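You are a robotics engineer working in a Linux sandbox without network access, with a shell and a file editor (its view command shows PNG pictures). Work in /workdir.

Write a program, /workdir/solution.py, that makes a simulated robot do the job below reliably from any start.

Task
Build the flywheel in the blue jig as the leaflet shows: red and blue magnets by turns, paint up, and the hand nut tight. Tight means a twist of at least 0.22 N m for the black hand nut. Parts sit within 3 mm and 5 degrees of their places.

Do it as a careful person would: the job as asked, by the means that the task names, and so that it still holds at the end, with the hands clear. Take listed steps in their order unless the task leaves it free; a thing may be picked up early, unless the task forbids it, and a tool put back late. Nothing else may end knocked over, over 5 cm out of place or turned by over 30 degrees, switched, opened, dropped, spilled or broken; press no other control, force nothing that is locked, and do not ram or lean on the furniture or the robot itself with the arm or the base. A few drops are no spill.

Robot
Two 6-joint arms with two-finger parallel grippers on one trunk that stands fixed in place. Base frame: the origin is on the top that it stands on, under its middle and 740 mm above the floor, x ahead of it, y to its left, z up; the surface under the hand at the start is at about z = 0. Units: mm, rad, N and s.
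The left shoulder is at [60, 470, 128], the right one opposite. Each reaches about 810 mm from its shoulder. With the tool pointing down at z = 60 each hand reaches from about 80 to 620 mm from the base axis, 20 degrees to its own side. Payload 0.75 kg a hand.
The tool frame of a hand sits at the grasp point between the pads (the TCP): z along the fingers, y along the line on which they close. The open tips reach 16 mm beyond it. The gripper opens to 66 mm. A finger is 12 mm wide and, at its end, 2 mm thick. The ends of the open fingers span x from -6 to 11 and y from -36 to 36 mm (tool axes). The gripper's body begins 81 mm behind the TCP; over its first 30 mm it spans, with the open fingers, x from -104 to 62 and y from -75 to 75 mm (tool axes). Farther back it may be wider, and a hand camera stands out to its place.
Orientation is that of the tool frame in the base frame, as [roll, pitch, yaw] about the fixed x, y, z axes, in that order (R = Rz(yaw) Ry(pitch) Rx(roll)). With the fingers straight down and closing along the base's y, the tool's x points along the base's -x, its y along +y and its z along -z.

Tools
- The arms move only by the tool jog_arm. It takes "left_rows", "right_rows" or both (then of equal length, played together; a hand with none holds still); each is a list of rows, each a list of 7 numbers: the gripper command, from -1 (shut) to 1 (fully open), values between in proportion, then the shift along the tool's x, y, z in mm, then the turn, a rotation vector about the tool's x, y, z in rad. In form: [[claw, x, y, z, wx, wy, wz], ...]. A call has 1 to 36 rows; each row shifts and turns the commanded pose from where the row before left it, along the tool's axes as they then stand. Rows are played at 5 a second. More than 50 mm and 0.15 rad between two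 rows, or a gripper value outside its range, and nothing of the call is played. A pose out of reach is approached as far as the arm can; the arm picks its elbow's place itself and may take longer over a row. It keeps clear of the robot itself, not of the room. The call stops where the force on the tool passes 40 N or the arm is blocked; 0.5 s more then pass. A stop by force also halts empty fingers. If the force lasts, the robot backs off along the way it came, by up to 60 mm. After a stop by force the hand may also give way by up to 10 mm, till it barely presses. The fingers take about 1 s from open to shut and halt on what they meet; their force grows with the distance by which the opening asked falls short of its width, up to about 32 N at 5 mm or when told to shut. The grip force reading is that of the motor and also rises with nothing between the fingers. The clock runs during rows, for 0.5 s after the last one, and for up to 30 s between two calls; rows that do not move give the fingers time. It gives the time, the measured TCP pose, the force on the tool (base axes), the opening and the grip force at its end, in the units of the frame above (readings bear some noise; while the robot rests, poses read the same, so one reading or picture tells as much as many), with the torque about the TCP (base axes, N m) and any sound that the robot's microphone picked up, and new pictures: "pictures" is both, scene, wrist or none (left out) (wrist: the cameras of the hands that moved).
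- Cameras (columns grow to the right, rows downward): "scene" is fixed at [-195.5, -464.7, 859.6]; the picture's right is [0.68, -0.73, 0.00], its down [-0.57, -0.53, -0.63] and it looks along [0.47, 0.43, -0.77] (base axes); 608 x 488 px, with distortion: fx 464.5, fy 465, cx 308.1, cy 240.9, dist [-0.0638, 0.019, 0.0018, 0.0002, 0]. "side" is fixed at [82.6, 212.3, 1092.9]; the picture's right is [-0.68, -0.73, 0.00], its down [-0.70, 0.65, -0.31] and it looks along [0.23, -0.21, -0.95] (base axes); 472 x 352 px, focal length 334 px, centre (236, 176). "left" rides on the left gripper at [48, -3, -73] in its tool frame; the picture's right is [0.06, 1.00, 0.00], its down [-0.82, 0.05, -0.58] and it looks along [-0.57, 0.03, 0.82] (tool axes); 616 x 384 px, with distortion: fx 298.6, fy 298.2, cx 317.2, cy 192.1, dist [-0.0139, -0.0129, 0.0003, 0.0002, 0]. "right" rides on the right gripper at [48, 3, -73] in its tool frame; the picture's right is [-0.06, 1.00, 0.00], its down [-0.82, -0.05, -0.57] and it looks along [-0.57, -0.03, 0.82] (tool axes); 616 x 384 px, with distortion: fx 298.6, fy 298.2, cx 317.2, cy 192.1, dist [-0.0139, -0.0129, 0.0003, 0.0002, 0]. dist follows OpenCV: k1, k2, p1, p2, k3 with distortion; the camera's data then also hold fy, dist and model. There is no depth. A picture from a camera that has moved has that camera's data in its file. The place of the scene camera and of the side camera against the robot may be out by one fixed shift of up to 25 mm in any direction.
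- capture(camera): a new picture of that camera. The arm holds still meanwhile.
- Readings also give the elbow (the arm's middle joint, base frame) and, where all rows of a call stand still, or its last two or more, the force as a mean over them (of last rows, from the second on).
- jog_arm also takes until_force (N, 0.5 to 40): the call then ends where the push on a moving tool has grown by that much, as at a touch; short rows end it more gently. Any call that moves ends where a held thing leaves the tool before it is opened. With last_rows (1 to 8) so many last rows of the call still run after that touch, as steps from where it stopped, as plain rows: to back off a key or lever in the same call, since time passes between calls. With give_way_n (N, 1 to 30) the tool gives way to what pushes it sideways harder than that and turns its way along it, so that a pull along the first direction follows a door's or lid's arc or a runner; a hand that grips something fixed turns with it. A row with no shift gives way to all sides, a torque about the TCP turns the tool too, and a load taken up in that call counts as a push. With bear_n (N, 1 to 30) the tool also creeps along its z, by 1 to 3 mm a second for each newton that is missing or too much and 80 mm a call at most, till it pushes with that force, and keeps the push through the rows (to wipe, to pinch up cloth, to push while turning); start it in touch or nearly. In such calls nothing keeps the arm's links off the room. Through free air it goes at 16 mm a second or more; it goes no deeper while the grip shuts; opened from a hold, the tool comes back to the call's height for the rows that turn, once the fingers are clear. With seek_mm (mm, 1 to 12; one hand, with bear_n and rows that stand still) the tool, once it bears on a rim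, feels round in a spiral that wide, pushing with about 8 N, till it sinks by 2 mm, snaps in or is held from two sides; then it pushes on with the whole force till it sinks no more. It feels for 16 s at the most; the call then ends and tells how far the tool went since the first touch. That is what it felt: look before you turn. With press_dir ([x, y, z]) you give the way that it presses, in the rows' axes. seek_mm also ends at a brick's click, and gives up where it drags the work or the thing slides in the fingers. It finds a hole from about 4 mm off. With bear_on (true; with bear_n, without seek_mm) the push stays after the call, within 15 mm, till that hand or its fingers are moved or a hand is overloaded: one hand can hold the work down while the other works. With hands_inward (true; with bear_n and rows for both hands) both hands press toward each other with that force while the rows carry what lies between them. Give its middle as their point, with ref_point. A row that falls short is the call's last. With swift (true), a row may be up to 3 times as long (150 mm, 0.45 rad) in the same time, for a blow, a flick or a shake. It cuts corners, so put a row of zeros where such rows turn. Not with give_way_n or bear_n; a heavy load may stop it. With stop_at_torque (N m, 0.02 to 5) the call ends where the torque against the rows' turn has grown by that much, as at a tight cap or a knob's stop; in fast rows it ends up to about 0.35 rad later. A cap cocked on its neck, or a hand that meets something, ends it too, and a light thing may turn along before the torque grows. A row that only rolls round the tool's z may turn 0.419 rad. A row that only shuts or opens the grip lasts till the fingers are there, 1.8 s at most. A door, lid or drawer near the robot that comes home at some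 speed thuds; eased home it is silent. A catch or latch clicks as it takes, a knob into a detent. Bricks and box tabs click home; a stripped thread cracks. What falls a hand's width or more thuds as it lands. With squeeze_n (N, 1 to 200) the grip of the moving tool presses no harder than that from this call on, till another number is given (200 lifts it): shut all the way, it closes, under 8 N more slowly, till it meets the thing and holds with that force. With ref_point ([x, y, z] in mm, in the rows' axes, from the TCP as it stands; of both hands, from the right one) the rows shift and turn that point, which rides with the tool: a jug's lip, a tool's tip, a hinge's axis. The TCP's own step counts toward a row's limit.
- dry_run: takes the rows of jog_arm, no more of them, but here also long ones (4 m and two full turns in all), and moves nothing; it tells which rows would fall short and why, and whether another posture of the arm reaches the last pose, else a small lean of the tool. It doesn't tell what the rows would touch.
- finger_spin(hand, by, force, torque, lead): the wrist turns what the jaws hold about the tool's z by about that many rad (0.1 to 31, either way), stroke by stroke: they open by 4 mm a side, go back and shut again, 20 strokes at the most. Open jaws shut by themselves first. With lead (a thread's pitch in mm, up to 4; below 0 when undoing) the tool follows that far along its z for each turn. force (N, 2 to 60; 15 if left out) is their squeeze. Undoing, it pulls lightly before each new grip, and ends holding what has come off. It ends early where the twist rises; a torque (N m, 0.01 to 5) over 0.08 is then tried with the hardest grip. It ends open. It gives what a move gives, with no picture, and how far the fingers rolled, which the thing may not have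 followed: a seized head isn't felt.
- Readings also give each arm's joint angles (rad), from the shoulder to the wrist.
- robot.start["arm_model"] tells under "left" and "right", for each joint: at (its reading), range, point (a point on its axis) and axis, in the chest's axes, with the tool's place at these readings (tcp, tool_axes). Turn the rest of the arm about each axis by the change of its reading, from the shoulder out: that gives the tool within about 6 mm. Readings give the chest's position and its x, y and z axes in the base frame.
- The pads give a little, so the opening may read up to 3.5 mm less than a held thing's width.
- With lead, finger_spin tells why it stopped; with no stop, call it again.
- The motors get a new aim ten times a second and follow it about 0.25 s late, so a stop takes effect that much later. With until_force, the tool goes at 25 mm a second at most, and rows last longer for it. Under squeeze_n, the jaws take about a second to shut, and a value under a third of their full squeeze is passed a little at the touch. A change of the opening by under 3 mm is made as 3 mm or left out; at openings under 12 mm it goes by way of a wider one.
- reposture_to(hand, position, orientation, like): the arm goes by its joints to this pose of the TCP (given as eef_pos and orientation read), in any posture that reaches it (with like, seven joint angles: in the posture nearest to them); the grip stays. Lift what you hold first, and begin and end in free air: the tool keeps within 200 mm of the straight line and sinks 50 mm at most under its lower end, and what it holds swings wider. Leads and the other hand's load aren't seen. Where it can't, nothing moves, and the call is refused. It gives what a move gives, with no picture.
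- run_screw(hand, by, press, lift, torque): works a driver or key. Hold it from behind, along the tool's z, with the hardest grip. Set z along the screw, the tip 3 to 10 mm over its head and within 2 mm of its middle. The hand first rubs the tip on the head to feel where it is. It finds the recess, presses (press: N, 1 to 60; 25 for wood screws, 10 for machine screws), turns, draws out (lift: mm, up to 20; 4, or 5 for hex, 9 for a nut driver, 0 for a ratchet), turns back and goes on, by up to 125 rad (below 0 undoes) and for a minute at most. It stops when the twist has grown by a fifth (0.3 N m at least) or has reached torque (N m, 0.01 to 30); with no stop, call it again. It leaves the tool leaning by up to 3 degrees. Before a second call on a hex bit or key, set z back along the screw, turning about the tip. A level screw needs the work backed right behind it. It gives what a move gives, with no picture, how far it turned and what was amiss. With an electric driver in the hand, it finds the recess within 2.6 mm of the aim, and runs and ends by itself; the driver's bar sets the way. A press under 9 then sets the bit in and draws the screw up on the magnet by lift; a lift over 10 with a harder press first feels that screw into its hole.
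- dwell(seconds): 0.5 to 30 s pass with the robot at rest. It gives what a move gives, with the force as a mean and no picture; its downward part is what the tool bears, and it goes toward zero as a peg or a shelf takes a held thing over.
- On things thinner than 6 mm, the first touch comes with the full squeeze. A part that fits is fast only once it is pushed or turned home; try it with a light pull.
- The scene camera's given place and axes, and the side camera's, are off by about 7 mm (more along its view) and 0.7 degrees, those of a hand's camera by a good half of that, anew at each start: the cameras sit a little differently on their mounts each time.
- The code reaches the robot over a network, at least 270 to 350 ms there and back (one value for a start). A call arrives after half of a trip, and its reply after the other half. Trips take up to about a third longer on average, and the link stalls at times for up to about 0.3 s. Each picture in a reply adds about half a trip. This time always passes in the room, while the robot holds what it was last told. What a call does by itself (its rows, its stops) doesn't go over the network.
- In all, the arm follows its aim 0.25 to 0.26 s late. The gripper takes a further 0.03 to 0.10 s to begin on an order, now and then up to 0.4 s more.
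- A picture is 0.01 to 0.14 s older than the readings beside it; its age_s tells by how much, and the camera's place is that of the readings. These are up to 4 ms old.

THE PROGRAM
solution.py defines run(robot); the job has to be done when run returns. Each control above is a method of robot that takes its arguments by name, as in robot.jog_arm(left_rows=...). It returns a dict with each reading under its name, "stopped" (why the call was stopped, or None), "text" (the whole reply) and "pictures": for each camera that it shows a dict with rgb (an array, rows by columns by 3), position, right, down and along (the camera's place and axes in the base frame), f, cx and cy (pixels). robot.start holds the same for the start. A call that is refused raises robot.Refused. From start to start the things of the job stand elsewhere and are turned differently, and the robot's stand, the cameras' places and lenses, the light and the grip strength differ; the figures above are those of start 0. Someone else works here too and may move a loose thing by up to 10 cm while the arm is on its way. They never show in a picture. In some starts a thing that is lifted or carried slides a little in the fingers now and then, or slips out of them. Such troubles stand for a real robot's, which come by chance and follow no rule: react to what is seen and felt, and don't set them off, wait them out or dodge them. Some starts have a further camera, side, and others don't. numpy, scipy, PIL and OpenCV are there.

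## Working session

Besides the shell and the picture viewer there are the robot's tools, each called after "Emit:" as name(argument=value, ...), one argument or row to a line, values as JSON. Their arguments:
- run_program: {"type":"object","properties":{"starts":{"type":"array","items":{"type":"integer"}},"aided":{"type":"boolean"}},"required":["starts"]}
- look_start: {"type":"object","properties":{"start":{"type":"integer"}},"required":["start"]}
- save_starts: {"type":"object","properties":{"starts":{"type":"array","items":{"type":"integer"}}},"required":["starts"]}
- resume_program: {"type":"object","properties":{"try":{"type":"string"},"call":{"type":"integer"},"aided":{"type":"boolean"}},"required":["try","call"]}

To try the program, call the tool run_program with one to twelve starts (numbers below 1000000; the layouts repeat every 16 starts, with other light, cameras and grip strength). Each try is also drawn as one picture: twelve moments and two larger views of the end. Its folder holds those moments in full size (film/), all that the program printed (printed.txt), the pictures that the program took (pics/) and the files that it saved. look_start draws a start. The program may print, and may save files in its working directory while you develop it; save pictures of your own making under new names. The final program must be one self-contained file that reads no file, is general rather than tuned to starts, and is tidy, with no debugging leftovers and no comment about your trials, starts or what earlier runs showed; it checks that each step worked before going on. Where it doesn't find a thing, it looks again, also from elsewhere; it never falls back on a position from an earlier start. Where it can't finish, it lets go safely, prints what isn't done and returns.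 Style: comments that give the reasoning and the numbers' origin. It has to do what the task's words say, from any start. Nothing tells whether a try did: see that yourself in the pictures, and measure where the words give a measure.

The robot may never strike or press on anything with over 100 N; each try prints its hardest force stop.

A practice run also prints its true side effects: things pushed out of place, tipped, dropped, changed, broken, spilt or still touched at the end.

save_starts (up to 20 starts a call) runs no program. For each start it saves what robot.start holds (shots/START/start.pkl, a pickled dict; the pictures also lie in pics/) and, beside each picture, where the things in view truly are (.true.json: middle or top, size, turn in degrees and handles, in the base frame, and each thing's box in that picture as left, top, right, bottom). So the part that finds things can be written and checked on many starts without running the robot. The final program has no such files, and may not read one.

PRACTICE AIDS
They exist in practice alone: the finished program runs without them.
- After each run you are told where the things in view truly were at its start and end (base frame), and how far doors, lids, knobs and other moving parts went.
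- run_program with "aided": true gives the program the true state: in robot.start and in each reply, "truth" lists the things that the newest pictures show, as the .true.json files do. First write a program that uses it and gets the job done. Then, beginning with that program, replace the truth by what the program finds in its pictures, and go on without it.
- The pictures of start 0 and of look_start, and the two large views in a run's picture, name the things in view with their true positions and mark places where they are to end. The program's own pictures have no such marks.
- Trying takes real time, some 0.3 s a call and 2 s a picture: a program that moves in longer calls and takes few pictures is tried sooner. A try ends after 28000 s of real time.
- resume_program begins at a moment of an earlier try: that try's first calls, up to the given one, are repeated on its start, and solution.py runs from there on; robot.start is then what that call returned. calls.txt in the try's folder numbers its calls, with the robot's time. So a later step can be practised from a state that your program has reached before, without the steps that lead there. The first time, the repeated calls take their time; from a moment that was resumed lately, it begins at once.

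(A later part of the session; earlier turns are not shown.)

```bash
cd /workdir && sed -n 1,420p src/i_job.py
```

```text
# --------------------------------------------------------------------- job

# Paces in mm a row: an empty hand, a laden one, near things, and into a fit.
BRISK, LADEN, NEAR, GENTLE = 46, 32, 14, 6
# Where a part is tried, aside of where its fit seems to be (mm). The fits' mouths catch it
# from 0.7 to 1.5 mm off, and the arm lands about 0.7 mm from its aim.
PECKS = np.vstack([np.zeros((3, 2)), ring_of(1, 0, 6)[[0, 3, 1, 4, 2, 5], :2], np.zeros((3, 2))])
# The nut's thread (mm a turn), and the wrist's range for a stroke.
LEAD, STROKE_START, STROKE_END = 1.25, -2.25, 2.75
# The twist to reach, in N m: the 0.22 that is asked for, the wrist's friction of up to 0.15, and a margin.
TIGHT = .55


def nearer_hands(point):
    return sorted(SIDE, key=lambda hand: norm(SHOULDER[hand] - point))


class Worker:
    """Moves and looks with one arm at a time, while the other waits out of the way."""

    def __init__(self, robot):
        self.robot, self.rig = robot, Rig(robot)
        self.bench = Bench(self.rig.calibration)
        self.planner = Planner(self.rig.calibration, self.bench)
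        self.hand, self.parked = "left", set()
        self.held = None
        self.gripped = None  # the held part's fit when it was last seen to move in the fingers
        self.refusals = dict.fromkeys(KINDS, 0)  # how often a part of each kind didn't go in with its grip

    @property
    def arm(self):
        return self.rig.arms[self.hand]

    def tool(self):
        return self.rig.tool(self.hand)

    def move(self, poses, pace, **options):
        self.rig.straight(self.hand, poses, pace, **options)

    def travel(self, goal, opening=None, look=False):
        """The fingers open or close on the way, so all that they sweep has to be free, at the start too."""
        change = 0 if opening is None else opening - self.arm.opening
        widths = self.arm.opening + np.linspace(0, change, int(abs(change) + 22) // 12)
        points = np.vstack([swept_points(width, self.held) for width in widths])
        if len(widths) > 1 and clearance(self.tool()[None], points, self.bench.obstacles())[0] < 3:
            log("   rising first")  #DEV
            self.withdraw()
        path = self.planner.route(self.hand, self.tool(), goal, points)
        self.parked.discard(self.hand)
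        self.rig.follow(self.hand, path, LADEN if self.held else BRISK, opening, look)

    def withdraw(self, look=False):
        """Rises straight up till the hand, with its fingers open, and its load are over all that is near."""
        tool, points = self.tool(), swept_points(FULL_OPENING, self.held)
        tops = [apply(pose, shape.corners)[:, 2].max() for shape, pose in self.bench.obstacles()
                if shape.distance(apply(inverse(pose), tool[:3, 3] * (1, 1, 0) + UP)) < 40]
        level = min(max(tops, default=0), STUD_TOP + 10) + 12
        self.rig.follow(self.hand, self.planner.raised(self.hand, tool, points, max(level, 40)), NEAR, look=look)

    def park(self):
        """Before its own shoulder a hand is beyond the other's reach."""
        if self.hand not in self.parked:
            self.travel(shift(*SHOULDER[self.hand][:2]) @ shift(240, 0, 200) @ downward(0, 0), FULL_OPENING)
            self.parked.add(self.hand)

    def use(self, hand):
        if hand != self.hand:
            self.park()
            self.hand = hand

    def look_at(self, points, distance, like=None, **wishes):
        like = self.tool() if like is None else like
        tool = self.planner.view_pose(self.hand, np.reshape(points, (-1, 3)), distance, like, **wishes)
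        if tool is None:
            raise Trouble("there is no place to look from")
        self.travel(tool, FULL_OPENING, look=True)
        return self.rig.view

    def sweep(self, hand, points, weights, height, least):
        """Yields views of the table, each time the one that shows most of the weighted points for the way
        to it, till none shows `least`. What has been seen loses its weight."""
        self.use(hand)
        picture, tools = self.rig.look(hand).picture, self.planner.lookouts(hand, height)
        cameras = tools @ self.rig.calibration.mount(hand)
        local = apply(inverse(cameras), points)
        uv = picture.pixels(local)
        # A rivet can be made out from up to 130 mm farther than straight below the camera.
        shown = (picture.inside(uv, 20) & (sample(cv2.erode(picture.free, np.ones((25, 25))), uv) > 0)
                 & (norm(local) < height + 200) & (local[..., 2] > 0))
        joints = self.rig.calibration.joints(hand, tools)
        while True:
            gains = shown @ weights
            best = (gains / (1.5 + (abs(joints - self.arm.q) * (2, 2, 2, 1, 1, 1)).max(1))).argmax()
            if gains[best] < least:
                return
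            with suppress(Trouble):
                self.travel(tools[best], FULL_OPENING, look=True)
                weights[shown[best]] *= .5 * self.bench.hidden(points[shown[best]], cameras[best, :3, 3]) + .03
                yield self.rig.view
            shown[best] = False


class Surveyor(Worker):
    """Finds the jig, calibrates the arms on it and finds the parts."""

    def find_jig(self):
        pictures = self.robot.start["pictures"]
        for hand in SIDE:
            if not self.rig.place_camera(hand, pictures[hand]):
                self.use(hand)
                self.park()
                self.rig.place_camera(hand, self.rig.look(hand).data)
        fixed = [name for name in ("scene", "side") if name in pictures]
        support, pose = max((self.bench.spot_jig(Picture(pictures[name])) for name in fixed), key=lambda f: f[0])
        if support < .6:
            for hand in SIDE:
                self.use(hand)
                self.park()
            support, pose = max((self.bench.spot_jig(Picture(self.robot.capture(camera=name)["pictures"][name]))
                                 for name in fixed), key=lambda f: f[0])
        if support < .5:
            raise Defeat("the jig wasn't found")
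        self.bench.add_fixture("jig", JIG, pose)

    def calibrate(self, hand, turns_and_pitches):
        """Views of the jig with the wrist turned and pitched in several ways tell the joints' errors apart."""
        self.use(hand)
        views, good = [], 0
        for count, (turn, pitch) in enumerate(np.array(turns_and_pitches * 2) * DEG):
            if count >= len(turns_and_pitches) and good > 2:
                break
            middle = apply(self.bench.jig(), JIG.middle)
            bearing = np.arctan2(*(middle - SHOULDER[hand])[1::-1])
            with suppress(Trouble):
                views.append(self.look_at(middle, 210, downward(bearing + turn, pitch)))
                good += self.bench.measure(views[-1], "jig")
        if good < 2:
            raise Defeat(f"the {hand} arm couldn't be calibrated")
        return views

    def find_rack(self, views, name, shape):
        """A rack's slots repeat, so a view of a part of it may place it a slot off. It is looked at till it shows as a whole."""
        fit = self.bench.spot_rack(views, shape)
        for yaw in (90, -90, 0):
            if fit.mark > .15 and (fit.seen < .75 or fit.mark < .45):
                with suppress(Trouble):
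                    views.append(self.look_at(fit.pose[:3, 3], 260, downward(yaw * DEG, 0)))
                    fit = max(fit, self.bench.spot_rack(views[-1:], shape), key=lambda f: f.mark * (1 + f.seen))
            log("  rack", name, "%.2f %.2f" % (fit.mark, fit.seen), fit.mark and pose_text(fit.pose))  #DEV
        if fit.mark > .3:
            self.bench.add_fixture(name, shape, fit.pose)
            for view in views:
                self.bench.measure(view, name)
                view.picture.forget()

    def table_points(self):
        points = apply(self.bench.jig(), grid(*(np.arange(*ends, 30) for ends in AREA.T), [10]))
        return points[clearance(shift(*points.T), np.zeros((1, 4)), self.bench.furniture(), -50) > 0]

    def survey(self):
        bench = self.bench
        self.find_jig()
        views = self.calibrate("right", [(0, -5), (50, 25), (110, 0), (-40, 20), (-100, 0)])
        for aside in (0, -90, 90):
            if bench.leaflet is None:
                with suppress(Trouble):
                    views.append(self.look_at(apply(bench.jig(), (185, aside, 20)), 300, downward(0, 25 * DEG)))
                    bench.find_leaflet(views[-1:])
        points = self.table_points()
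        weights = np.ones(len(points))
        for hand in ("right", "left"):
            if hand == "left":
                views += self.calibrate("left", [(0, 0), (-60, 10), (60, 10)])
            for view in self.sweep(hand, points, weights, 170, 9):
                bench.measure(view, "jig")
                views.append(view)
            for name, shape in (("magnet rack", MAGNET_RACK), ("rivet rack", RIVET_RACK)):
                if name not in bench.fixtures:
                    self.find_rack(views, name, shape)
        self.rig.calibration.fix("jig")
        bench.find_leaflet(views)
        log("survey", len(views), "views; jig", pose_text(bench.jig()), [(n, pose_text(inverse(bench.jig()) @ p)) for n, p in zip("mr", [p for _, p in bench.racks()])], "leaflet", None if bench.leaflet is None else pose_text(inverse(bench.jig()) @ bench.leaflet))  #DEV
        for kind in KINDS.values():
            bench.scan(views, kind, sum(len(step.seats) for step in STEPS if step.name == kind.name))
        log_parts(self)  #DEV

    def refit(self, view, part, poses, reach, lean=1, turn=6):
        """The best fit of a loose part from these poses. Far from the jig the calibration may be out by
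        some mm in height, which the apparent size of the large parts shows."""
        kind = part.kind
        sighting = view.update().sighting(kind.shape, self.bench.screens(part.middle(), part))
        found = [pose for _, pose in sighting.search(poses, reach, keep=5)]
        pose = next((pose for pose in found if self.bench.possible(kind, pose, part)), found[0])
        fit = sighting.best(shift(z=[-3, 0, 3] if kind.large else [0]) @ pose, 4, spread(2, 1 + kind.large, lean, turn))
        if turn > 2:
            fit.pose = kind.turned(sighting, fit.pose)
        log("   fit", kind.name, "%.2f = %.2f %.2f, %.2f" % (fit.mark, fit.likeness, fit.support, fit.seen), pose_text(fit.pose), pose_text(difference(part.pose, fit.pose, kind.shape.middle)))  #DEV
        snap("fit %s t%.0f" % (kind.name, tilt(fit.pose) / DEG), sighting, fit.pose)  #DEV
        return fit

    def guesses(self, view, part):
        """Yields a fit for each way that a part may rest, the usual ones first, with how much it counts."""
        kind, fits = part.kind, []
        reach = 14 + .2 * kind.shape.radius
        for attitude in (None, *kind.tumbled):
            for poses in self.bench.standings(kind, part.middle(), attitude):
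                fits.append(self.refit(view, part, poses, reach))
                yield fits[-1], 1 if attitude is None else .9
        fits.append(self.refit(view, part, [part.pose], reach))
        yield fits[-1], .85
        for fit in sorted(fits, key=lambda f: -f.mark)[:2]:
            yield self.refit(view, part, kind.leaning(fit.pose), 8, lean=5), .8

    def rating(self, view, part, fit):
        """How surely a fit shows a loose part."""
        return fit.mark * self.bench.possible(part.kind, fit.pose, part) * self.bench.credit(view, part.kind, fit.pose, part)

    def examine(self, part, like=None):
        """Looks closely at a loose part and fits it anew; returns whether it is there. Where one
        view leaves a doubt, a second one settles it, as a wrong guess has the wrong parallax."""
        distance, guesses = 125 + part.kind.shape.radius, []
        # Less is asked of one that a close look has borne out before, as it may show badly from the gripping side.
        least = part.kind.least_mark * (.6 if part.likeness > 1 else self.bench.strictness[part.kind.name])
        view = self.look_at(part.middle(), distance, like, but=part)
        for fit, weight in self.guesses(view, part):
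            guesses.append((self.rating(view, part, fit) * weight, weight, fit.pose))
            if weight == 1 and guesses[-1][0] > .45:
                part.pose, part.likeness = fit.pose, 1 + fit.mark
                return True
        guesses = sorted((guess for guess in guesses if guess[0] > .7 * least), key=lambda guess: -guess[0])[:4]
        if not guesses:
            return False
        middle = apply(guesses[0][2], part.kind.shape.middle)
        view = self.look_at(middle, distance, but=part, slant=25 * DEG, unlike=[view.picture.pose])
        fits = [self.refit(view, part, [pose], 2.5, 1 if weight > .8 else 3, 2) for _, weight, pose in guesses]
        marks = [np.sqrt(first * self.rating(view, part, fit) * weight) for (first, weight, _), fit in zip(guesses, fits)]
        log("   marks", np.array(marks))  #DEV
        if max(marks) > least:
            part.pose, part.likeness = fits[np.argmax(marks)].pose, 1 + max(marks)
        return max(marks) > least

    def confirm(self, parts):
        """Takes the first of these finds that a closer look bears out into the list of loose parts."""
        for part in parts:
            log("  found", part.kind.name, "%.2f" % part.likeness, pose_text(part.pose))  #DEV
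            with suppress(Trouble):
                if self.examine(part):
                    self.bench.loose.append(part)
                    return True
            self.bench.mistaken.append(part)
        return False

    def search(self, kind, near, radius):
        """Searches the table within about that radius of a point for one more part of the kind."""
        log("SEARCH", kind.name, near, radius)  #DEV
        points, bench = self.table_points(), self.bench
        weights = np.exp(-.5 * (norm(points - near) / radius) ** 4)
        for hand in sorted(SIDE, key=lambda hand: norm(SHOULDER[hand] - near) - 200 * (hand == self.hand)):
            views, candidates = [], []
            for view in self.sweep(hand, points, weights, 130, 1.5) if weights.sum() > 6 else ():
                views.append(view)
                new = bench.candidates(view, kind, thorough=True)
                candidates += new
                if self.confirm(bench.judge(kind, [c for c in new if c[0] > .58], views)[:1]):
                    return True
            if self.confirm(bench.judge(kind, candidates, views)[:2 + len(views) // 4]):
                return True
        return False


class Handler(Surveyor):
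    """Takes parts up and puts them down."""

    def sense(self, anew=False):
        """The held part's fit in the newest picture, and whether it has slid or swung in the fingers.
        What lies behind it has edges too, so only a clearly better fit counts as such a change."""
        held, kind = self.held, self.held.kind
        sighting = self.rig.view.update().in_hand(kind.shape, self.bench.screens(apply(self.tool(), held.middle())))
        loose = np.array([1, .3, 1, (2 + 2 * kind.large) * DEG, 3 * DEG, 3 * DEG])
        fit, changed = sighting.refine(held.pose, loose if anew else loose / 2, self.gripped.pose, COARSE[3:]), anew
        if anew or fit.support < self.gripped.support - .1:
            def shifted(swings, slides):
                pads = shift(PAD_MIDDLE, 0, TIP - 3)
                return sighting.best([pads @ shift(z=z) @ rot(1, a * DEG) @ rot(0, b * DEG) @ inverse(pads) @ held.pose
                                      for a, b, z in grid(swings, held.hold.tips, slides)], 4, loose)

            others = [shifted(range(-12, 13, 4), [0])]
            if fit.support < .5:  # it may have slid, or swung far round between the pads
                others.append(shifted(range(-6, 7, 6) if held.hold.round_axis else range(-78, 79, 6), [0, 5]))
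            other = max(others, key=lambda f: f.evidence)
            log("    searched %.2f %.0f vs %.2f %.0f" % (other.support, other.evidence, fit.support, fit.evidence), pose_text(difference(held.pose, other.pose, kind.shape.middle)), level=2)  #DEV
            if other.evidence > fit.evidence + 6 and other.support > fit.support + .05:
                fit, changed = other, True
            # A magnet shows little but its top, and less of that once it has slid, so the share of its edges decides.
            for slide in (3, 6) if kind.name.endswith("magnet") and fit.support < .75 else ():
                other = shifted(range(-18, 19, 6), [slide])
                if other.support > max(fit.support + .15, .78):
                    fit, changed = other, True
        log("   feel %.2f %.2f" % (fit.support, fit.seen), pose_text(difference(held.pose, fit.pose, kind.shape.middle)), "*" * changed)  #DEV
        snap("feel " + kind.name, sighting, fit.pose)  #DEV
        return (fit, changed) if fit.support > .35 else (Fit(held.pose), False)

    def feel(self, anew=False):
        """Notes how the held part, hanging free, sits in the fingers."""
        held, (fit, changed) = self.held, self.sense(anew)
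        # A small part shows too few edges to be sure of a wide swing, and one that goes in askew may jam. So it is gripped anew.
        if held.kind.racked and norm(difference(self.gripped.pose, fit.pose)[3:5]) > 7 * DEG:
            log("   SWUNG")  #DEV
            held.misses = held.kind.patience
        held.pose = fit.pose
        if changed:
            self.gripped = fit

    def closes_on(self, hold):
        width = self.rig.grip(self.hand, 0)
        log("   grip %.1f of %.1f" % (width, hold.width))  #DEV
        return hold.fits(width)

    def pick(self, part, plan):
        kind, grasp = part.kind, part.gripped(plan.hold) @ plan.grip
        part.shunned += (grasp,)
        rise = part.corners()[:, 2].max() + 10 - apply(grasp, hand_points(plan.opening))[:, 2].min()
        self.travel(shift(z=rise) @ grasp, plan.opening, look=True)
        fit = self.refit(self.rig.view, part, [part.pose], 5, turn=2)
        if fit.mark < .1:
            raise Trouble(f"the {kind.name} has gone")
        part.pose = fit.pose
        grasp = part.gripped(plan.hold) @ plan.grip
        self.move([shift(z=rise - 4) @ grasp, grasp], NEAR, touching=True)
        for allowed in (1.3, 2):
            miss = difference(self.tool(), grasp, (0, 0, TIP))[:3]
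            log("   at", miss)  #DEV
            if norm(miss) > 5:
                raise Trouble("the fingers met something")
            if norm(miss) > allowed:
                self.move(grasp, NEAR, touching=True)
        part.misses += 1
        if not self.closes_on(plan.hold):
            raise Trouble(f"the fingers didn't close on the {kind.name}")
        # The pads centre the part along their closing line.
        in_hand = inverse(self.tool()) @ part.gripped(plan.hold)
        in_hand = shift(y=(inverse(plan.grip) - in_hand)[1] @ np.r_[plan.grip[:3, 3], 1]) @ in_hand
        held = Part(kind, in_hand, tries=part.tries, hold=plan.hold)
        self.arm.load = [(5, held.middle(), kind.mass)]
        # It counts as held only once it has come up; what is stuck, or fixed, is let go again.
        self.move(shift(z=28) @ self.tool(), NEAR, look=True)
        self.bench.loose.remove(part)
        self.held, self.gripped = held, Fit(in_hand, np.ones(1))
        self.feel(anew=True)

    def release(self, extra=0.):
        opening, self.held, self.arm.load = self.held.hold.width + RELEASE + .5 + extra, None, []
        self.rig.grip(self.hand, opening)
        self.withdraw()

    def aim(self, pose):
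        """The tool's pose that puts the held part there."""
        return pose @ inverse(self.held.pose)

    def put_down(self, pose):
        held = self.held
        self.travel(self.aim(shift(z=15) @ pose), look=True)
        self.feel()
        # Aiming a little too low makes sure that the part stands before it is let go; a small one would swing.
        self.move([self.aim(shift(z=z) @ pose) for z in (8, -2 if held.kind.large else -.5)], GENTLE, touching=True)
        log("   put down", pose_text(difference(pose, self.tool() @ held.pose)))  #DEV
        self.bench.loose.append(Part(held.kind, shift(*(self.tool() @ held.pose - pose)[:2, 3]) @ pose, 2, held.tries))
        self.release(10)

    def lay_down(self):
        """Puts the held part on a free place: upright, else on its side, else as it hangs in the fingers."""
        held, kind = self.held, self.held.kind
        for attitude in (None, *kind.laid):
            for plan in self.planner.stagings(self.hand, held, attitude):
                return self.put_down(plan.spot)
        for spot in self.planner.free_spots([self.hand], kind.shape.bound + 15):
            tool = downward(np.arctan2(*(spot - SHOULDER[self.hand])[1::-1]), 0)
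            lowest = apply(tool, np.vstack([held.corners(), hand_points(0)]))[:, 2].min()
            return self.put_down(shift(*(spot - apply(tool, held.middle()))[:2], 1 - lowest) @ tool @ held.pose)
        raise Defeat(f"there is no room to put the {kind.name} down")


class Fitter(Handler):
    """Sets parts into the jig and checks them there."""

    def sight_jig(self, but=None):
        """Where the jig is by the newest picture, for the arm as it stands now, and what else may hide things in it."""
        view, bench = self.rig.view.update(), self.bench
        screens = [(self.held.kind.shape, view.tool @ self.held.pose)] if self.held else []
        sighting, fit = bench.sight(view, "jig", screens + ([(but.kind.shape, bench.jig() @ but.pose)] if but else []), but)
        log("   jig %.2f %.2f" % (fit.support, fit.seen), pose_text(difference(bench.jig(), fit.pose, (0, 0, 45))))  #DEV
        snap("jig", sighting, fit.pose)  #DEV
        return fit.pose if fit.support > .4 else bench.jig()

    def in_jig(self, jig, part):
        """A part that has been set in, as the newest picture shows it in the frame of that pose of the jig."""
        view = self.rig.view
        screens = [(self.held.kind.shape, inverse(jig) @ view.tool @ self.held.pose)] if self.held else []
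        return Sighting(view.picture, inverse(jig) @ view.picture.pose, part.kind.shape, self.bench.assembly(part) + screens)

    def in_seat(self, sighting, part, doubt):
        """A part's fit in its seat. The cage may have been pushed round, and the magnets with it. A rib's
        ridge and eaves look alike and lie 3 degrees apart, so only a clearly better fit aside wins."""
        angles = sorted(np.arange(-7.5, 8, 1.5), key=abs) if part.kind.name.endswith(("cage", "magnet")) else [0]
        fits = [sighting.refine(rot(2, angle * DEG) @ part.pose, doubt, tolerances=COARSE[4:]) for angle in angles]
        return max(fits, key=lambda f: f.evidence + 3 * (f is fits[0]))

    def sight_seat(self, step):
        """Measures the held part, the jig, and the part that guides the held one, which has some play. Returns the jig's pose."""
        self.feel()
        jig, guide = self.sight_jig(), self.bench.guide(step)
        if guide:
            sighting = self.in_jig(jig, guide)
            fit = self.in_seat(sighting, guide, spread(.15, .3, .05, 1))
            log("   guide %.2f %.2f" % (fit.support, fit.seen), pose_text(difference(guide.seat, fit.pose)))  #DEV
            snap("guide", sighting, fit.pose)  #DEV
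            if fit.support > .45:
                guide.settle(fit.pose)
```

```bash
cd /workdir && sed -n 420,821p src/i_job.py
```

```text
                guide.settle(fit.pose)
        return jig

    def release_height(self, place):
        """How far over its seat the held part is let go. A finger that opens against a rim
        kicks the work, so it gets 3.5 mm of room, which is twice what the arm may be off by."""
        heights = np.arange(0, self.held.kind.drops[-1] + .1, .5)
        rooms = clearance(self.aim(shift(z=heights) @ place), swept_points(self.held.hold.width + RELEASE), self.bench.built())
        log("   room %.1f" % rooms.max())  #DEV
        return heights[np.argmax(rooms >= min(3.5, rooms.max()))]

    def approach(self, place):
        """Comes to 6 mm over the fit from well above it. The part then goes sideways only while it is clear,
        and each joint's play is taken up the same way as on the last stretch."""
        entry, height = self.held.kind.entry, difference(place, self.tool() @ self.held.pose)[2]
        rise = max(entry + 14 - height, 0)
        self.move([shift(z=rise) @ self.tool()] * int(rise > 2)
                  + [self.aim(shift(z=z) @ place) for z in (height + rise - 5, entry + 6)], NEAR, look=True)

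    def depth(self, place):
        """How far the held part, which may be tipped by what it touches, still is over its seat."""
        pose = inverse(place) @ self.tool() @ self.sense()[0].pose
        log("   depth %.1f" % self.held.kind.rise(pose), pose_text(difference(np.eye(4), pose)))  #DEV
        return self.held.kind.rise(pose) if tilt(pose) < 10 * DEG else np.inf

    def enter(self, place):
        """Lowers the held part into the mouth of its fit; returns whether it went in. The soft arm presses
        with a few newtons only where it doesn't. The nut is turned on the stud, which helps it find the thread."""
        entry, spins = self.held.kind.entry, self.held.hold.spins
        heights = entry + 2.5, entry - 4.5 if entry > 8 else -1
        self.move([self.aim(shift(z=z) @ place) for z in heights], GENTLE, touching=True, look=not spins)
        start = self.arm.q[5]
        if spins:
            self.rig.roll(self.hand, STROKE_END - start, LEAD, look=True, stop_at_torque=.3)
        entered = self.depth(place) < entry - 1.5
        if spins and not entered:
            self.rig.roll(self.hand, start - self.arm.q[5], LEAD)
        return entered

    def ease(self, rise):
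        """Lets the arm ease off and rise by so much, so that it doesn't spring when the fingers open.
        Near full stretch it may rise much more. Returns whether it came to rest low enough."""
        goal = shift(z=rise) @ self.tool()
        for _ in range(2):
            self.move(goal, GENTLE, touching=True)
            if difference(goal, self.tool())[2] < 2.5:
                return True
        return False

    def sink(self, place):
        """Takes the held part on down as far as the fingers can; returns whether it got there."""
        height = self.release_height(place)
        for push in (0 if height else 1, 3):
            self.move(self.aim(shift(z=height - push) @ place), GENTLE, touching=True, look=True)
            log("   sink to", height)  #DEV
            depth = self.depth(place)
            if depth < height + 3.5:
                return not height or self.ease(max(height - depth, 0))
        return False

    def insert(self, step, seat):
        """Sets the held part in. Where it sits up on an edge, it is lifted and tried again."""
        held, kind, bench = self.held, self.held.kind, self.bench
        self.travel(self.aim(bench.jig() @ shift(z=kind.hover) @ bench.offset(step) @ seat), look=True)
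        held.seat = seat
        for attempt in range(2 * len(PECKS)):
            jig = self.sight_seat(step)
            place = jig @ bench.offset(step) @ seat
            miss = difference(place, self.tool() @ held.pose)
            log("   over", pose_text(miss))  #DEV
            if norm(miss[3:]) > 10 * DEG or held.misses >= kind.patience:
                break
            if attempt and norm(miss[:2]) < 3 and norm(miss[3:]) < 3 * DEG and miss[2] > kind.entry + 2.5:
                aside = shift(*PECKS[held.misses % len(PECKS)])
                # Once it is in, it is steered to the leaflet's place, which takes its guide round with it.
                inner = jig @ shift(*bench.offset(step)[:2, 3]) @ seat
                if self.enter(aside @ place) and (held.hold.spins or kind.entry < 8 or self.sink(aside @ inner)):
                    bench.seated.append(Part(kind, bench.offset(step) @ seat, tries=held.tries, seat=seat))
                    return self.release()
                held.misses += 1
            self.approach(place)
        self.refusals[kind.name] += 1
        raise (Trouble if self.refusals[kind.name] < 7 else Defeat)(f"the {kind.name} won't go in")

    def inspect(self, part):
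        """Looks at a part that has been set in, from the side so that its height shows. Returns the jig's pose."""
        corners = part.kind.shape.corners
        top = corners[corners[:, 2] > corners[:, 2].max() - 1]
        view = self.look_at(apply(self.bench.jig() @ part.pose, top[::1 + len(top) // 10]), 130 + part.kind.shape.radius,
                            but=part, slant=38 * DEG, unlike=part.shunned)
        part.shunned += (view.picture.pose,)
        return self.sight_jig(part)

    def review(self, jig):
        """A jolt can throw a rivet out again, so one that the newest picture doesn't bear out is checked anew."""
        for part in self.bench.seated:
            if part.checked and part.kind.name == "rivet":
                sighting = self.in_jig(jig, part)
                shown = sighting.usable(sighting.drawn(part.pose, sighting.edges(part.pose))[0]).sum()
                if shown > 22 and sighting.slide(part.pose, 1.2)[0] < .33:
                    log("REVIEW", part.kind.name, pose_text(part.seat), "%d %.2f" % (shown, sighting.slide(part.pose, 1.2)[0]))  #DEV
                    part.checked, part.firm, part.misses = False, False, 0

    def check(self, part):
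        """The part's fit in its seat, and the best one for it standing proud or askew."""
        kind, jig = part.kind, self.inspect(part)
        if len(part.shunned) == 1 and not self.bench.has("bar"):  # which hides the rivets
            self.review(jig)
        sighting = self.in_jig(jig, part)
        seated = self.in_seat(sighting, part, spread(.45, .4, .3, 2))
        seated.likeness = sighting.slide(seated.pose, .1)[0]
        poses = [*shift(z=np.arange(3, kind.entry + 3, 2)) @ part.pose]
        if kind.large:
            poses += [*(shift(z=[0, kind.entry / 2])[:, None] @ kind.leaning(part.pose, (3, 6, 10))).reshape(-1, 4, 4)]
        proud = sighting.best(poses, 1.5, spread(.7, 1.5, 2.5, 3))
        log("   check seated %.2f = %.2f %.2f, %.2f" % (seated.mark, seated.likeness, seated.support, seated.seen), pose_text(difference(part.seat, seated.pose)), "proud %.2f = %.2f %.2f" % (proud.mark, proud.likeness, proud.support), pose_text(difference(part.seat, proud.pose)))  #DEV
        snap("check " + kind.name, sighting, seated.pose)  #DEV
        snap("check proud", sighting, proud.pose)  #DEV
        return seated, proud

    def press(self, part, pose):
        """Presses a part home with the shut fingers, where it stands highest in that pose.
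        Returns whether they got down to where its top belongs."""
        kind = part.kind
        top = kind.tops[apply(pose, kind.tops)[:, 2].argmax()]
        tool = self.planner.press_pose(self.hand, apply(self.bench.jig() @ part.pose, top), part)
        if tool is None:
            return False
        height = max(apply(pose, top)[2] - apply(part.pose, top)[2], 0)
        self.travel(shift(z=max(height, kind.entry) + 10) @ tool, 0, look=True)
        tool = self.sight_jig(part) @ inverse(self.bench.jig()) @ tool
        self.move(shift(z=height + 5) @ tool, NEAR, touching=True)
        # Going 5 mm beyond what the fingers touch presses with 5 to 15 N.
        for _ in range(8):
            goal = max(height - 5, -3.5)
            self.move(shift(z=goal) @ tool, GENTLE, touching=True)
            height = difference(tool, self.tool(), (PAD_MIDDLE, 0, TIP))[2]
            log("   pressed to %.1f of %.1f" % (height, goal))  #DEV
            if goal < -3 or height > goal + 3.5:
                break
        self.withdraw()
        return height < 1.8

    def take_out(self, part, fit):
        """Counts a part that isn't in its seat as loose again."""
        log("TAKE OUT", part.kind.name)  #DEV
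        self.bench.seated.remove(part)
        if fit.mark > .2:
            self.bench.loose.append(Part(part.kind, self.bench.jig() @ fit.pose, 9, part.tries))
        else:
            self.search(part.kind, self.bench.jig()[:3, 3], 120)

    def settle(self, part):
        """Makes sure that a part which has been let go sits in its seat."""
        seated, proud = self.check(part)
        better = proud.mark > 1.15 * seated.mark and part.kind.rise(inverse(part.seat) @ proud.pose) > 3
        # An empty hole passes for a rivet with up to 0.12. The larger parts' edges are fainter, but they can be felt.
        least = .2 if part.kind.racked else .08 if part.firm else .15
        if seated.mark > least and (part.firm or not better):
            part.settle(seated.pose)
            part.checked = True
        elif part.misses < 2:
            part.misses += 1
            part.firm = part.firm or self.press(part, proud.pose if better else part.pose)
        elif part.kind.name == "nut":
            raise Defeat("the nut is tight, but doesn't seem to be down on the bar")
        else:
            self.take_out(part, proud)

    def stroke_start(self, tools):
        """Of these poses of the tool, the one from which the wrist can turn farthest."""
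        angles = self.rig.calibration.joints(self.hand, tools)[:, 5]
        best = abs(angles - STROKE_START).argmin()
        return best, angles[best]

    def tighten(self):
        """Turns on in small steps till the twist is reached; returns whether it was."""
        for count in range(30):
            self.rig.roll(self.hand, .025)
            log("   twist %.2f q6 %.3f" % (self.arm.twist, self.arm.q[5]), level=2)  #DEV
            if self.arm.twist > TIGHT:
                return True
            if self.arm.q[5] > 3 or count > 12 and self.arm.twist < .2:
                break
        return False

    def screw(self, nut):
        """Runs the nut down the stud stroke by stroke, each time gripped in two of its notches, and tightens it."""
        kind, hold, sighting = nut.kind, nut.kind.holds[0], self.in_jig(self.inspect(nut), nut)
        poses = shift(z=np.arange(0, 14, 2))[:, None] @ nut.seat @ turns(6, 60 * DEG)
        fit = sighting.best(poses.reshape(-1, 4, 4), 1.5, spread(.5, 1.5, 1.5, 5))
        log("   nut %.2f" % fit.mark, pose_text(difference(nut.seat, fit.pose)))  #DEV
        snap("nut", sighting, fit.pose)  #DEV
        if fit.mark < .12 or fit.pose[2, 3] > nut.seat[2, 3] + kind.entry + 1:
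            nut.misses += 1
            return self.take_out(nut, fit) if nut.misses > 1 else None
        nut.pose, jig = shift(z=fit.pose[2, 3]) @ rot(2, heading(fit.pose)), self.bench.jig()
        # The thread is six turns long, which makes eight strokes.
        for stroke in range(12):
            grips = inverse(jig) @ hold_poses(hold, Part(kind, jig @ nut.pose), None)
            best, start = self.stroke_start(jig @ grips)
            if stroke:
                self.rig.roll(self.hand, start - self.arm.q[5])
            else:
                self.travel(jig @ shift(z=24) @ grips[best], hold.width + 13, look=True)
                jig = self.sight_jig()
            self.move([jig @ shift(z=z) @ grips[best] for z in ([0] if stroke else [18, 0])], NEAR, touching=True)
            log("   stroke", stroke, pose_text(difference(jig @ grips[best], self.tool())), "nut %.1f" % (nut.pose[2, 3] - nut.seat[2, 3]))  #DEV
            if not self.closes_on(hold):
                raise Trouble("the fingers didn't close on the nut")
            start, left = self.arm.q[5], nut.pose[2, 3] - nut.seat[2, 3]
            # Near the end the wrist goes slower, as the stop comes late.
            if self.rig.roll(self.hand, STROKE_END - start, LEAD, pace=1 if left > 3 else .5, stop_at_torque=.15):
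                nut.firm = self.tighten()
            turn = self.arm.q[5] - start
            down = left if nut.firm else min(LEAD * turn / (2 * np.pi), left)
            nut.pose = shift(z=-down) @ rot(2, -turn) @ nut.pose
            log("   turned %.2f" % turn, "twist %.2f" % self.arm.twist)  #DEV
            self.rig.grip(self.hand, hold.width + 13)
            if nut.firm:
                break
        self.withdraw()


class Builder(Fitter):
    """Follows the leaflet."""

    def seating(self, part, seats, hands):
        """The best plan that takes a part straight into a seat, or None."""
        kind = part.kind
        order = np.arange(len(seats)) // kind.symmetry * (.6 if kind.name == "rivet" else 0)
        goals = (self.bench.jig() @ shift(z=kind.drops)[:, None] @ seats).reshape(-1, 4, 4)
        costs = grid(1.5 * np.arange(len(kind.drops)), order).sum(1)
        plans = [self.planner.plan(hand, part, self.planner.grips(hand, part, True), goals, costs) for hand in hands]
        return min((plan for plan in plans if plan), key=lambda plan: plan.cost + (plan.hand == "left"), default=None)

    def staging(self, part, seats, hands):
        """The best plan that stands a part on the table, where a new grip can take it into a seat, or None."""
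        found = []
        for hand in hands:
            for plan in islice(self.planner.stagings(hand, part), 5):
                staged = Part(part.kind, plan.spot)
                with self.bench.without(part):
                    onward = self.seating(staged, seats, SIDE)
                if onward:
                    plan.cost += onward.cost
                    found.append(plan)
                if sum(plan.hand == hand for plan in found) > 1:
                    break
        return min(found, key=lambda plan: plan.cost, default=None)

    def choose(self, part, seats, hands):
        """The plan for a part, or None. A detour has to be much easier than the straight way."""
        direct = self.seating(part, seats, hands)
        if direct and direct.cost < 4 + 3 * part.tries:
            return direct
        detour = self.staging(part, seats, hands)
        if not direct and not detour and not part.hold:
            # What can't be stood up at once, as when it is upside down, is first laid on its side.
            plans = (plan for hand in hands for attitude in part.kind.laid for plan in self.planner.stagings(hand, part, attitude))
            return next(plans, None)
        return detour if detour and (not direct or detour.cost < direct.cost + 1 - 3 * part.tries) else direct

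    def fetch(self, step):
        """Takes up a part for the step, if it is where it was last seen."""
        kind, bench = KINDS[step.name], self.bench
        parts = [part for part in bench.loose if part.kind is kind]
        if not parts and bench.doubtful[kind.name]:
            part = bench.doubtful[kind.name].pop(0)
            self.use(nearer_hands(part.middle())[0])
            self.confirm([part])
            return
        if not parts:
            for _ in range(3):
                if self.search(kind, bench.jig()[:3, 3], 600):
                    return
                # It has to be somewhere, so what was turned down gets another chance, with less asked of it.
                bench.mistaken = []
                bench.strictness[kind.name] = max(.85 * bench.strictness[kind.name], .7)
            raise Defeat(f"no {kind.name} was found")
        part = max(parts, key=lambda p: p.likeness - len(p.shunned) / 3)
        seats = bench.offset(step) @ bench.free_seats(step)
        hands = nearer_hands(part.middle())
        plan = self.choose(part, seats, hands)
        log("PART", kind.name, "%.2f" % part.likeness, pose_text(part.pose), plan and (plan.hand, round(float(plan.cost), 1)))  #DEV
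        self.use(plan.hand if plan else hands[0])
        if part.misses > 2 or not self.examine(part, part.pose @ plan.grip if plan else None):
            # It was a stain, or someone has moved it, by 100 mm at most.
            bench.loose.remove(part)
            bench.mistaken.append(part)
            self.search(kind, part.middle(), 120)
            return
        part.tries += 1
        plan = self.choose(part, seats, [self.hand])
        if not plan:
            part.misses, part.likeness = part.misses + 1, .2
            raise Trouble(f"the {kind.name} can't be reached")
        log("   plan cost %.1f" % plan.cost, "lean %.0f" % (180 - tilt(part.pose @ plan.grip) / DEG), "opening", plan.opening, "goal", plan.goal if plan.spot is None else pose_text(plan.spot))  #DEV
        self.pick(part, plan)

    def deliver(self, step):
        """Sets the held part in, or puts it down for a better grip."""
        held, seats = self.held, self.bench.free_seats(step)
        plan = held.misses < held.kind.patience and self.choose(held, self.bench.offset(step) @ seats, [self.hand])
        log("   deliver", plan and ("cost %.1f" % plan.cost, pose_text(seats[plan.goal % len(seats)]) if plan.spot is None else "spot " + pose_text(plan.spot)))  #DEV
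        if not plan:
            self.lay_down()
        elif plan.spot is not None:
            self.put_down(plan.spot)
        elif held.hold.spins:
            self.insert(step, seats[self.stroke_start(self.aim(self.bench.jig() @ seats))[0]])
        else:
            self.insert(step, seats[plan.goal % len(seats)])

    def recover(self):
        """Gets the hand clear after a trouble, and keeps hold of the part if it is still there."""
        held, where = self.held, self.tool()[:3, 3] * (1, 1, 0)
        if held and self.rig.grip(self.hand, 0) > max(held.hold.width - 4.5, .8):
            # Counting the trouble leads to other plans, should it recur.
            held.seat, held.tries, held.misses = None, held.tries + 1, held.misses + 1
            self.withdraw(look=True)
            return self.feel(anew=True)
        self.held, self.arm.load = None, []
        if held and held.seat is not None:  # it fell over its seat, and may well be in it
            self.bench.seated.append(Part(held.kind, held.seat, tries=held.tries, seat=held.seat))
        if not self.arm.asked and self.arm.opening > .8:  # the fingers have shut on something else
            self.rig.grip(self.hand, self.arm.opening + 2 * RELEASE)
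        self.withdraw()
        if held and held.seat is None:
            self.search(held.kind, where, 120)

    def next_step(self):
        """The held part's step, else the first that is unfinished, else None."""
        busy = [self.held] if self.held else [part for part in self.bench.seated if not part.checked]
        return next((step for step in STEPS if any(part.kind.name == step.name for part in busy)
                     or not self.held and len(self.bench.free_seats(step))), None)

    def advance(self, step):
        """Does the next thing that the step needs."""
        unchecked = next((part for part in self.bench.seated if not part.checked), None)
        if self.held:
            self.deliver(step)
        elif unchecked is None:
            self.fetch(step)
        elif unchecked.kind.name == "nut" and not unchecked.firm:
            self.screw(unchecked)
        else:
            self.settle(unchecked)

    def build(self):
        # A part that goes in at once takes three rounds: to fetch, deliver and check it.
        rounds, troubled = {step.name: 10 * len(step.seats) + 20 for step in STEPS}, False
        while step := self.next_step():
            rounds[step.name] -= 1
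            if rounds[step.name] < 0:
                raise Defeat(f"the {step.name} couldn't be set in")
            dev_checkpoint(self, troubled)  #DEV
            try:
                if troubled:
                    troubled = False
                    self.recover()
                else:
                    self.advance(step)
            except Trouble as trouble:  #DEV
                dev_trouble(trouble)  #DEV
                troubled = True  #DEV
            except Trouble:
                troubled = True
            except (ValueError, IndexError, TypeError, AttributeError, KeyError, NameError, np.linalg.LinAlgError):  #DEV
                dev_trouble("CRASH " + traceback.format_exc())  #DEV
                troubled = True  #DEV

    def finish(self):
        """Puts down what is still held, and takes the hand clear."""
        for _ in range(3):
            with suppress(Trouble, Defeat):
                if self.held or not self.arm.asked:
                    self.recover()
                if self.held:
                    self.lay_down()
                self.withdraw()
                return self.park()

    def missing(self):
        counts = {step.name: len(step.seats) - sum(p.checked and p.kind.name == step.name for p in self.bench.seated) for step in STEPS}
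        return ", ".join(f"{count} x {name}" for name, count in counts.items() if count)


def run(robot):
    robot = dev_wrap(robot)  #DEV
    builder = Builder(robot)
    try:
        if not dev_resume(builder):  #DEV
            builder.survey()  #DEV
        builder.survey()  #FINAL
        builder.build()
        print("The flywheel is built and the nut is tight.")
    except (Trouble, Defeat) as trouble:
        print(f"Not done, because {trouble}. Not in place: {builder.missing()}.")
    finally:
        builder.finish()
        dev_end(builder)  #DEV
```

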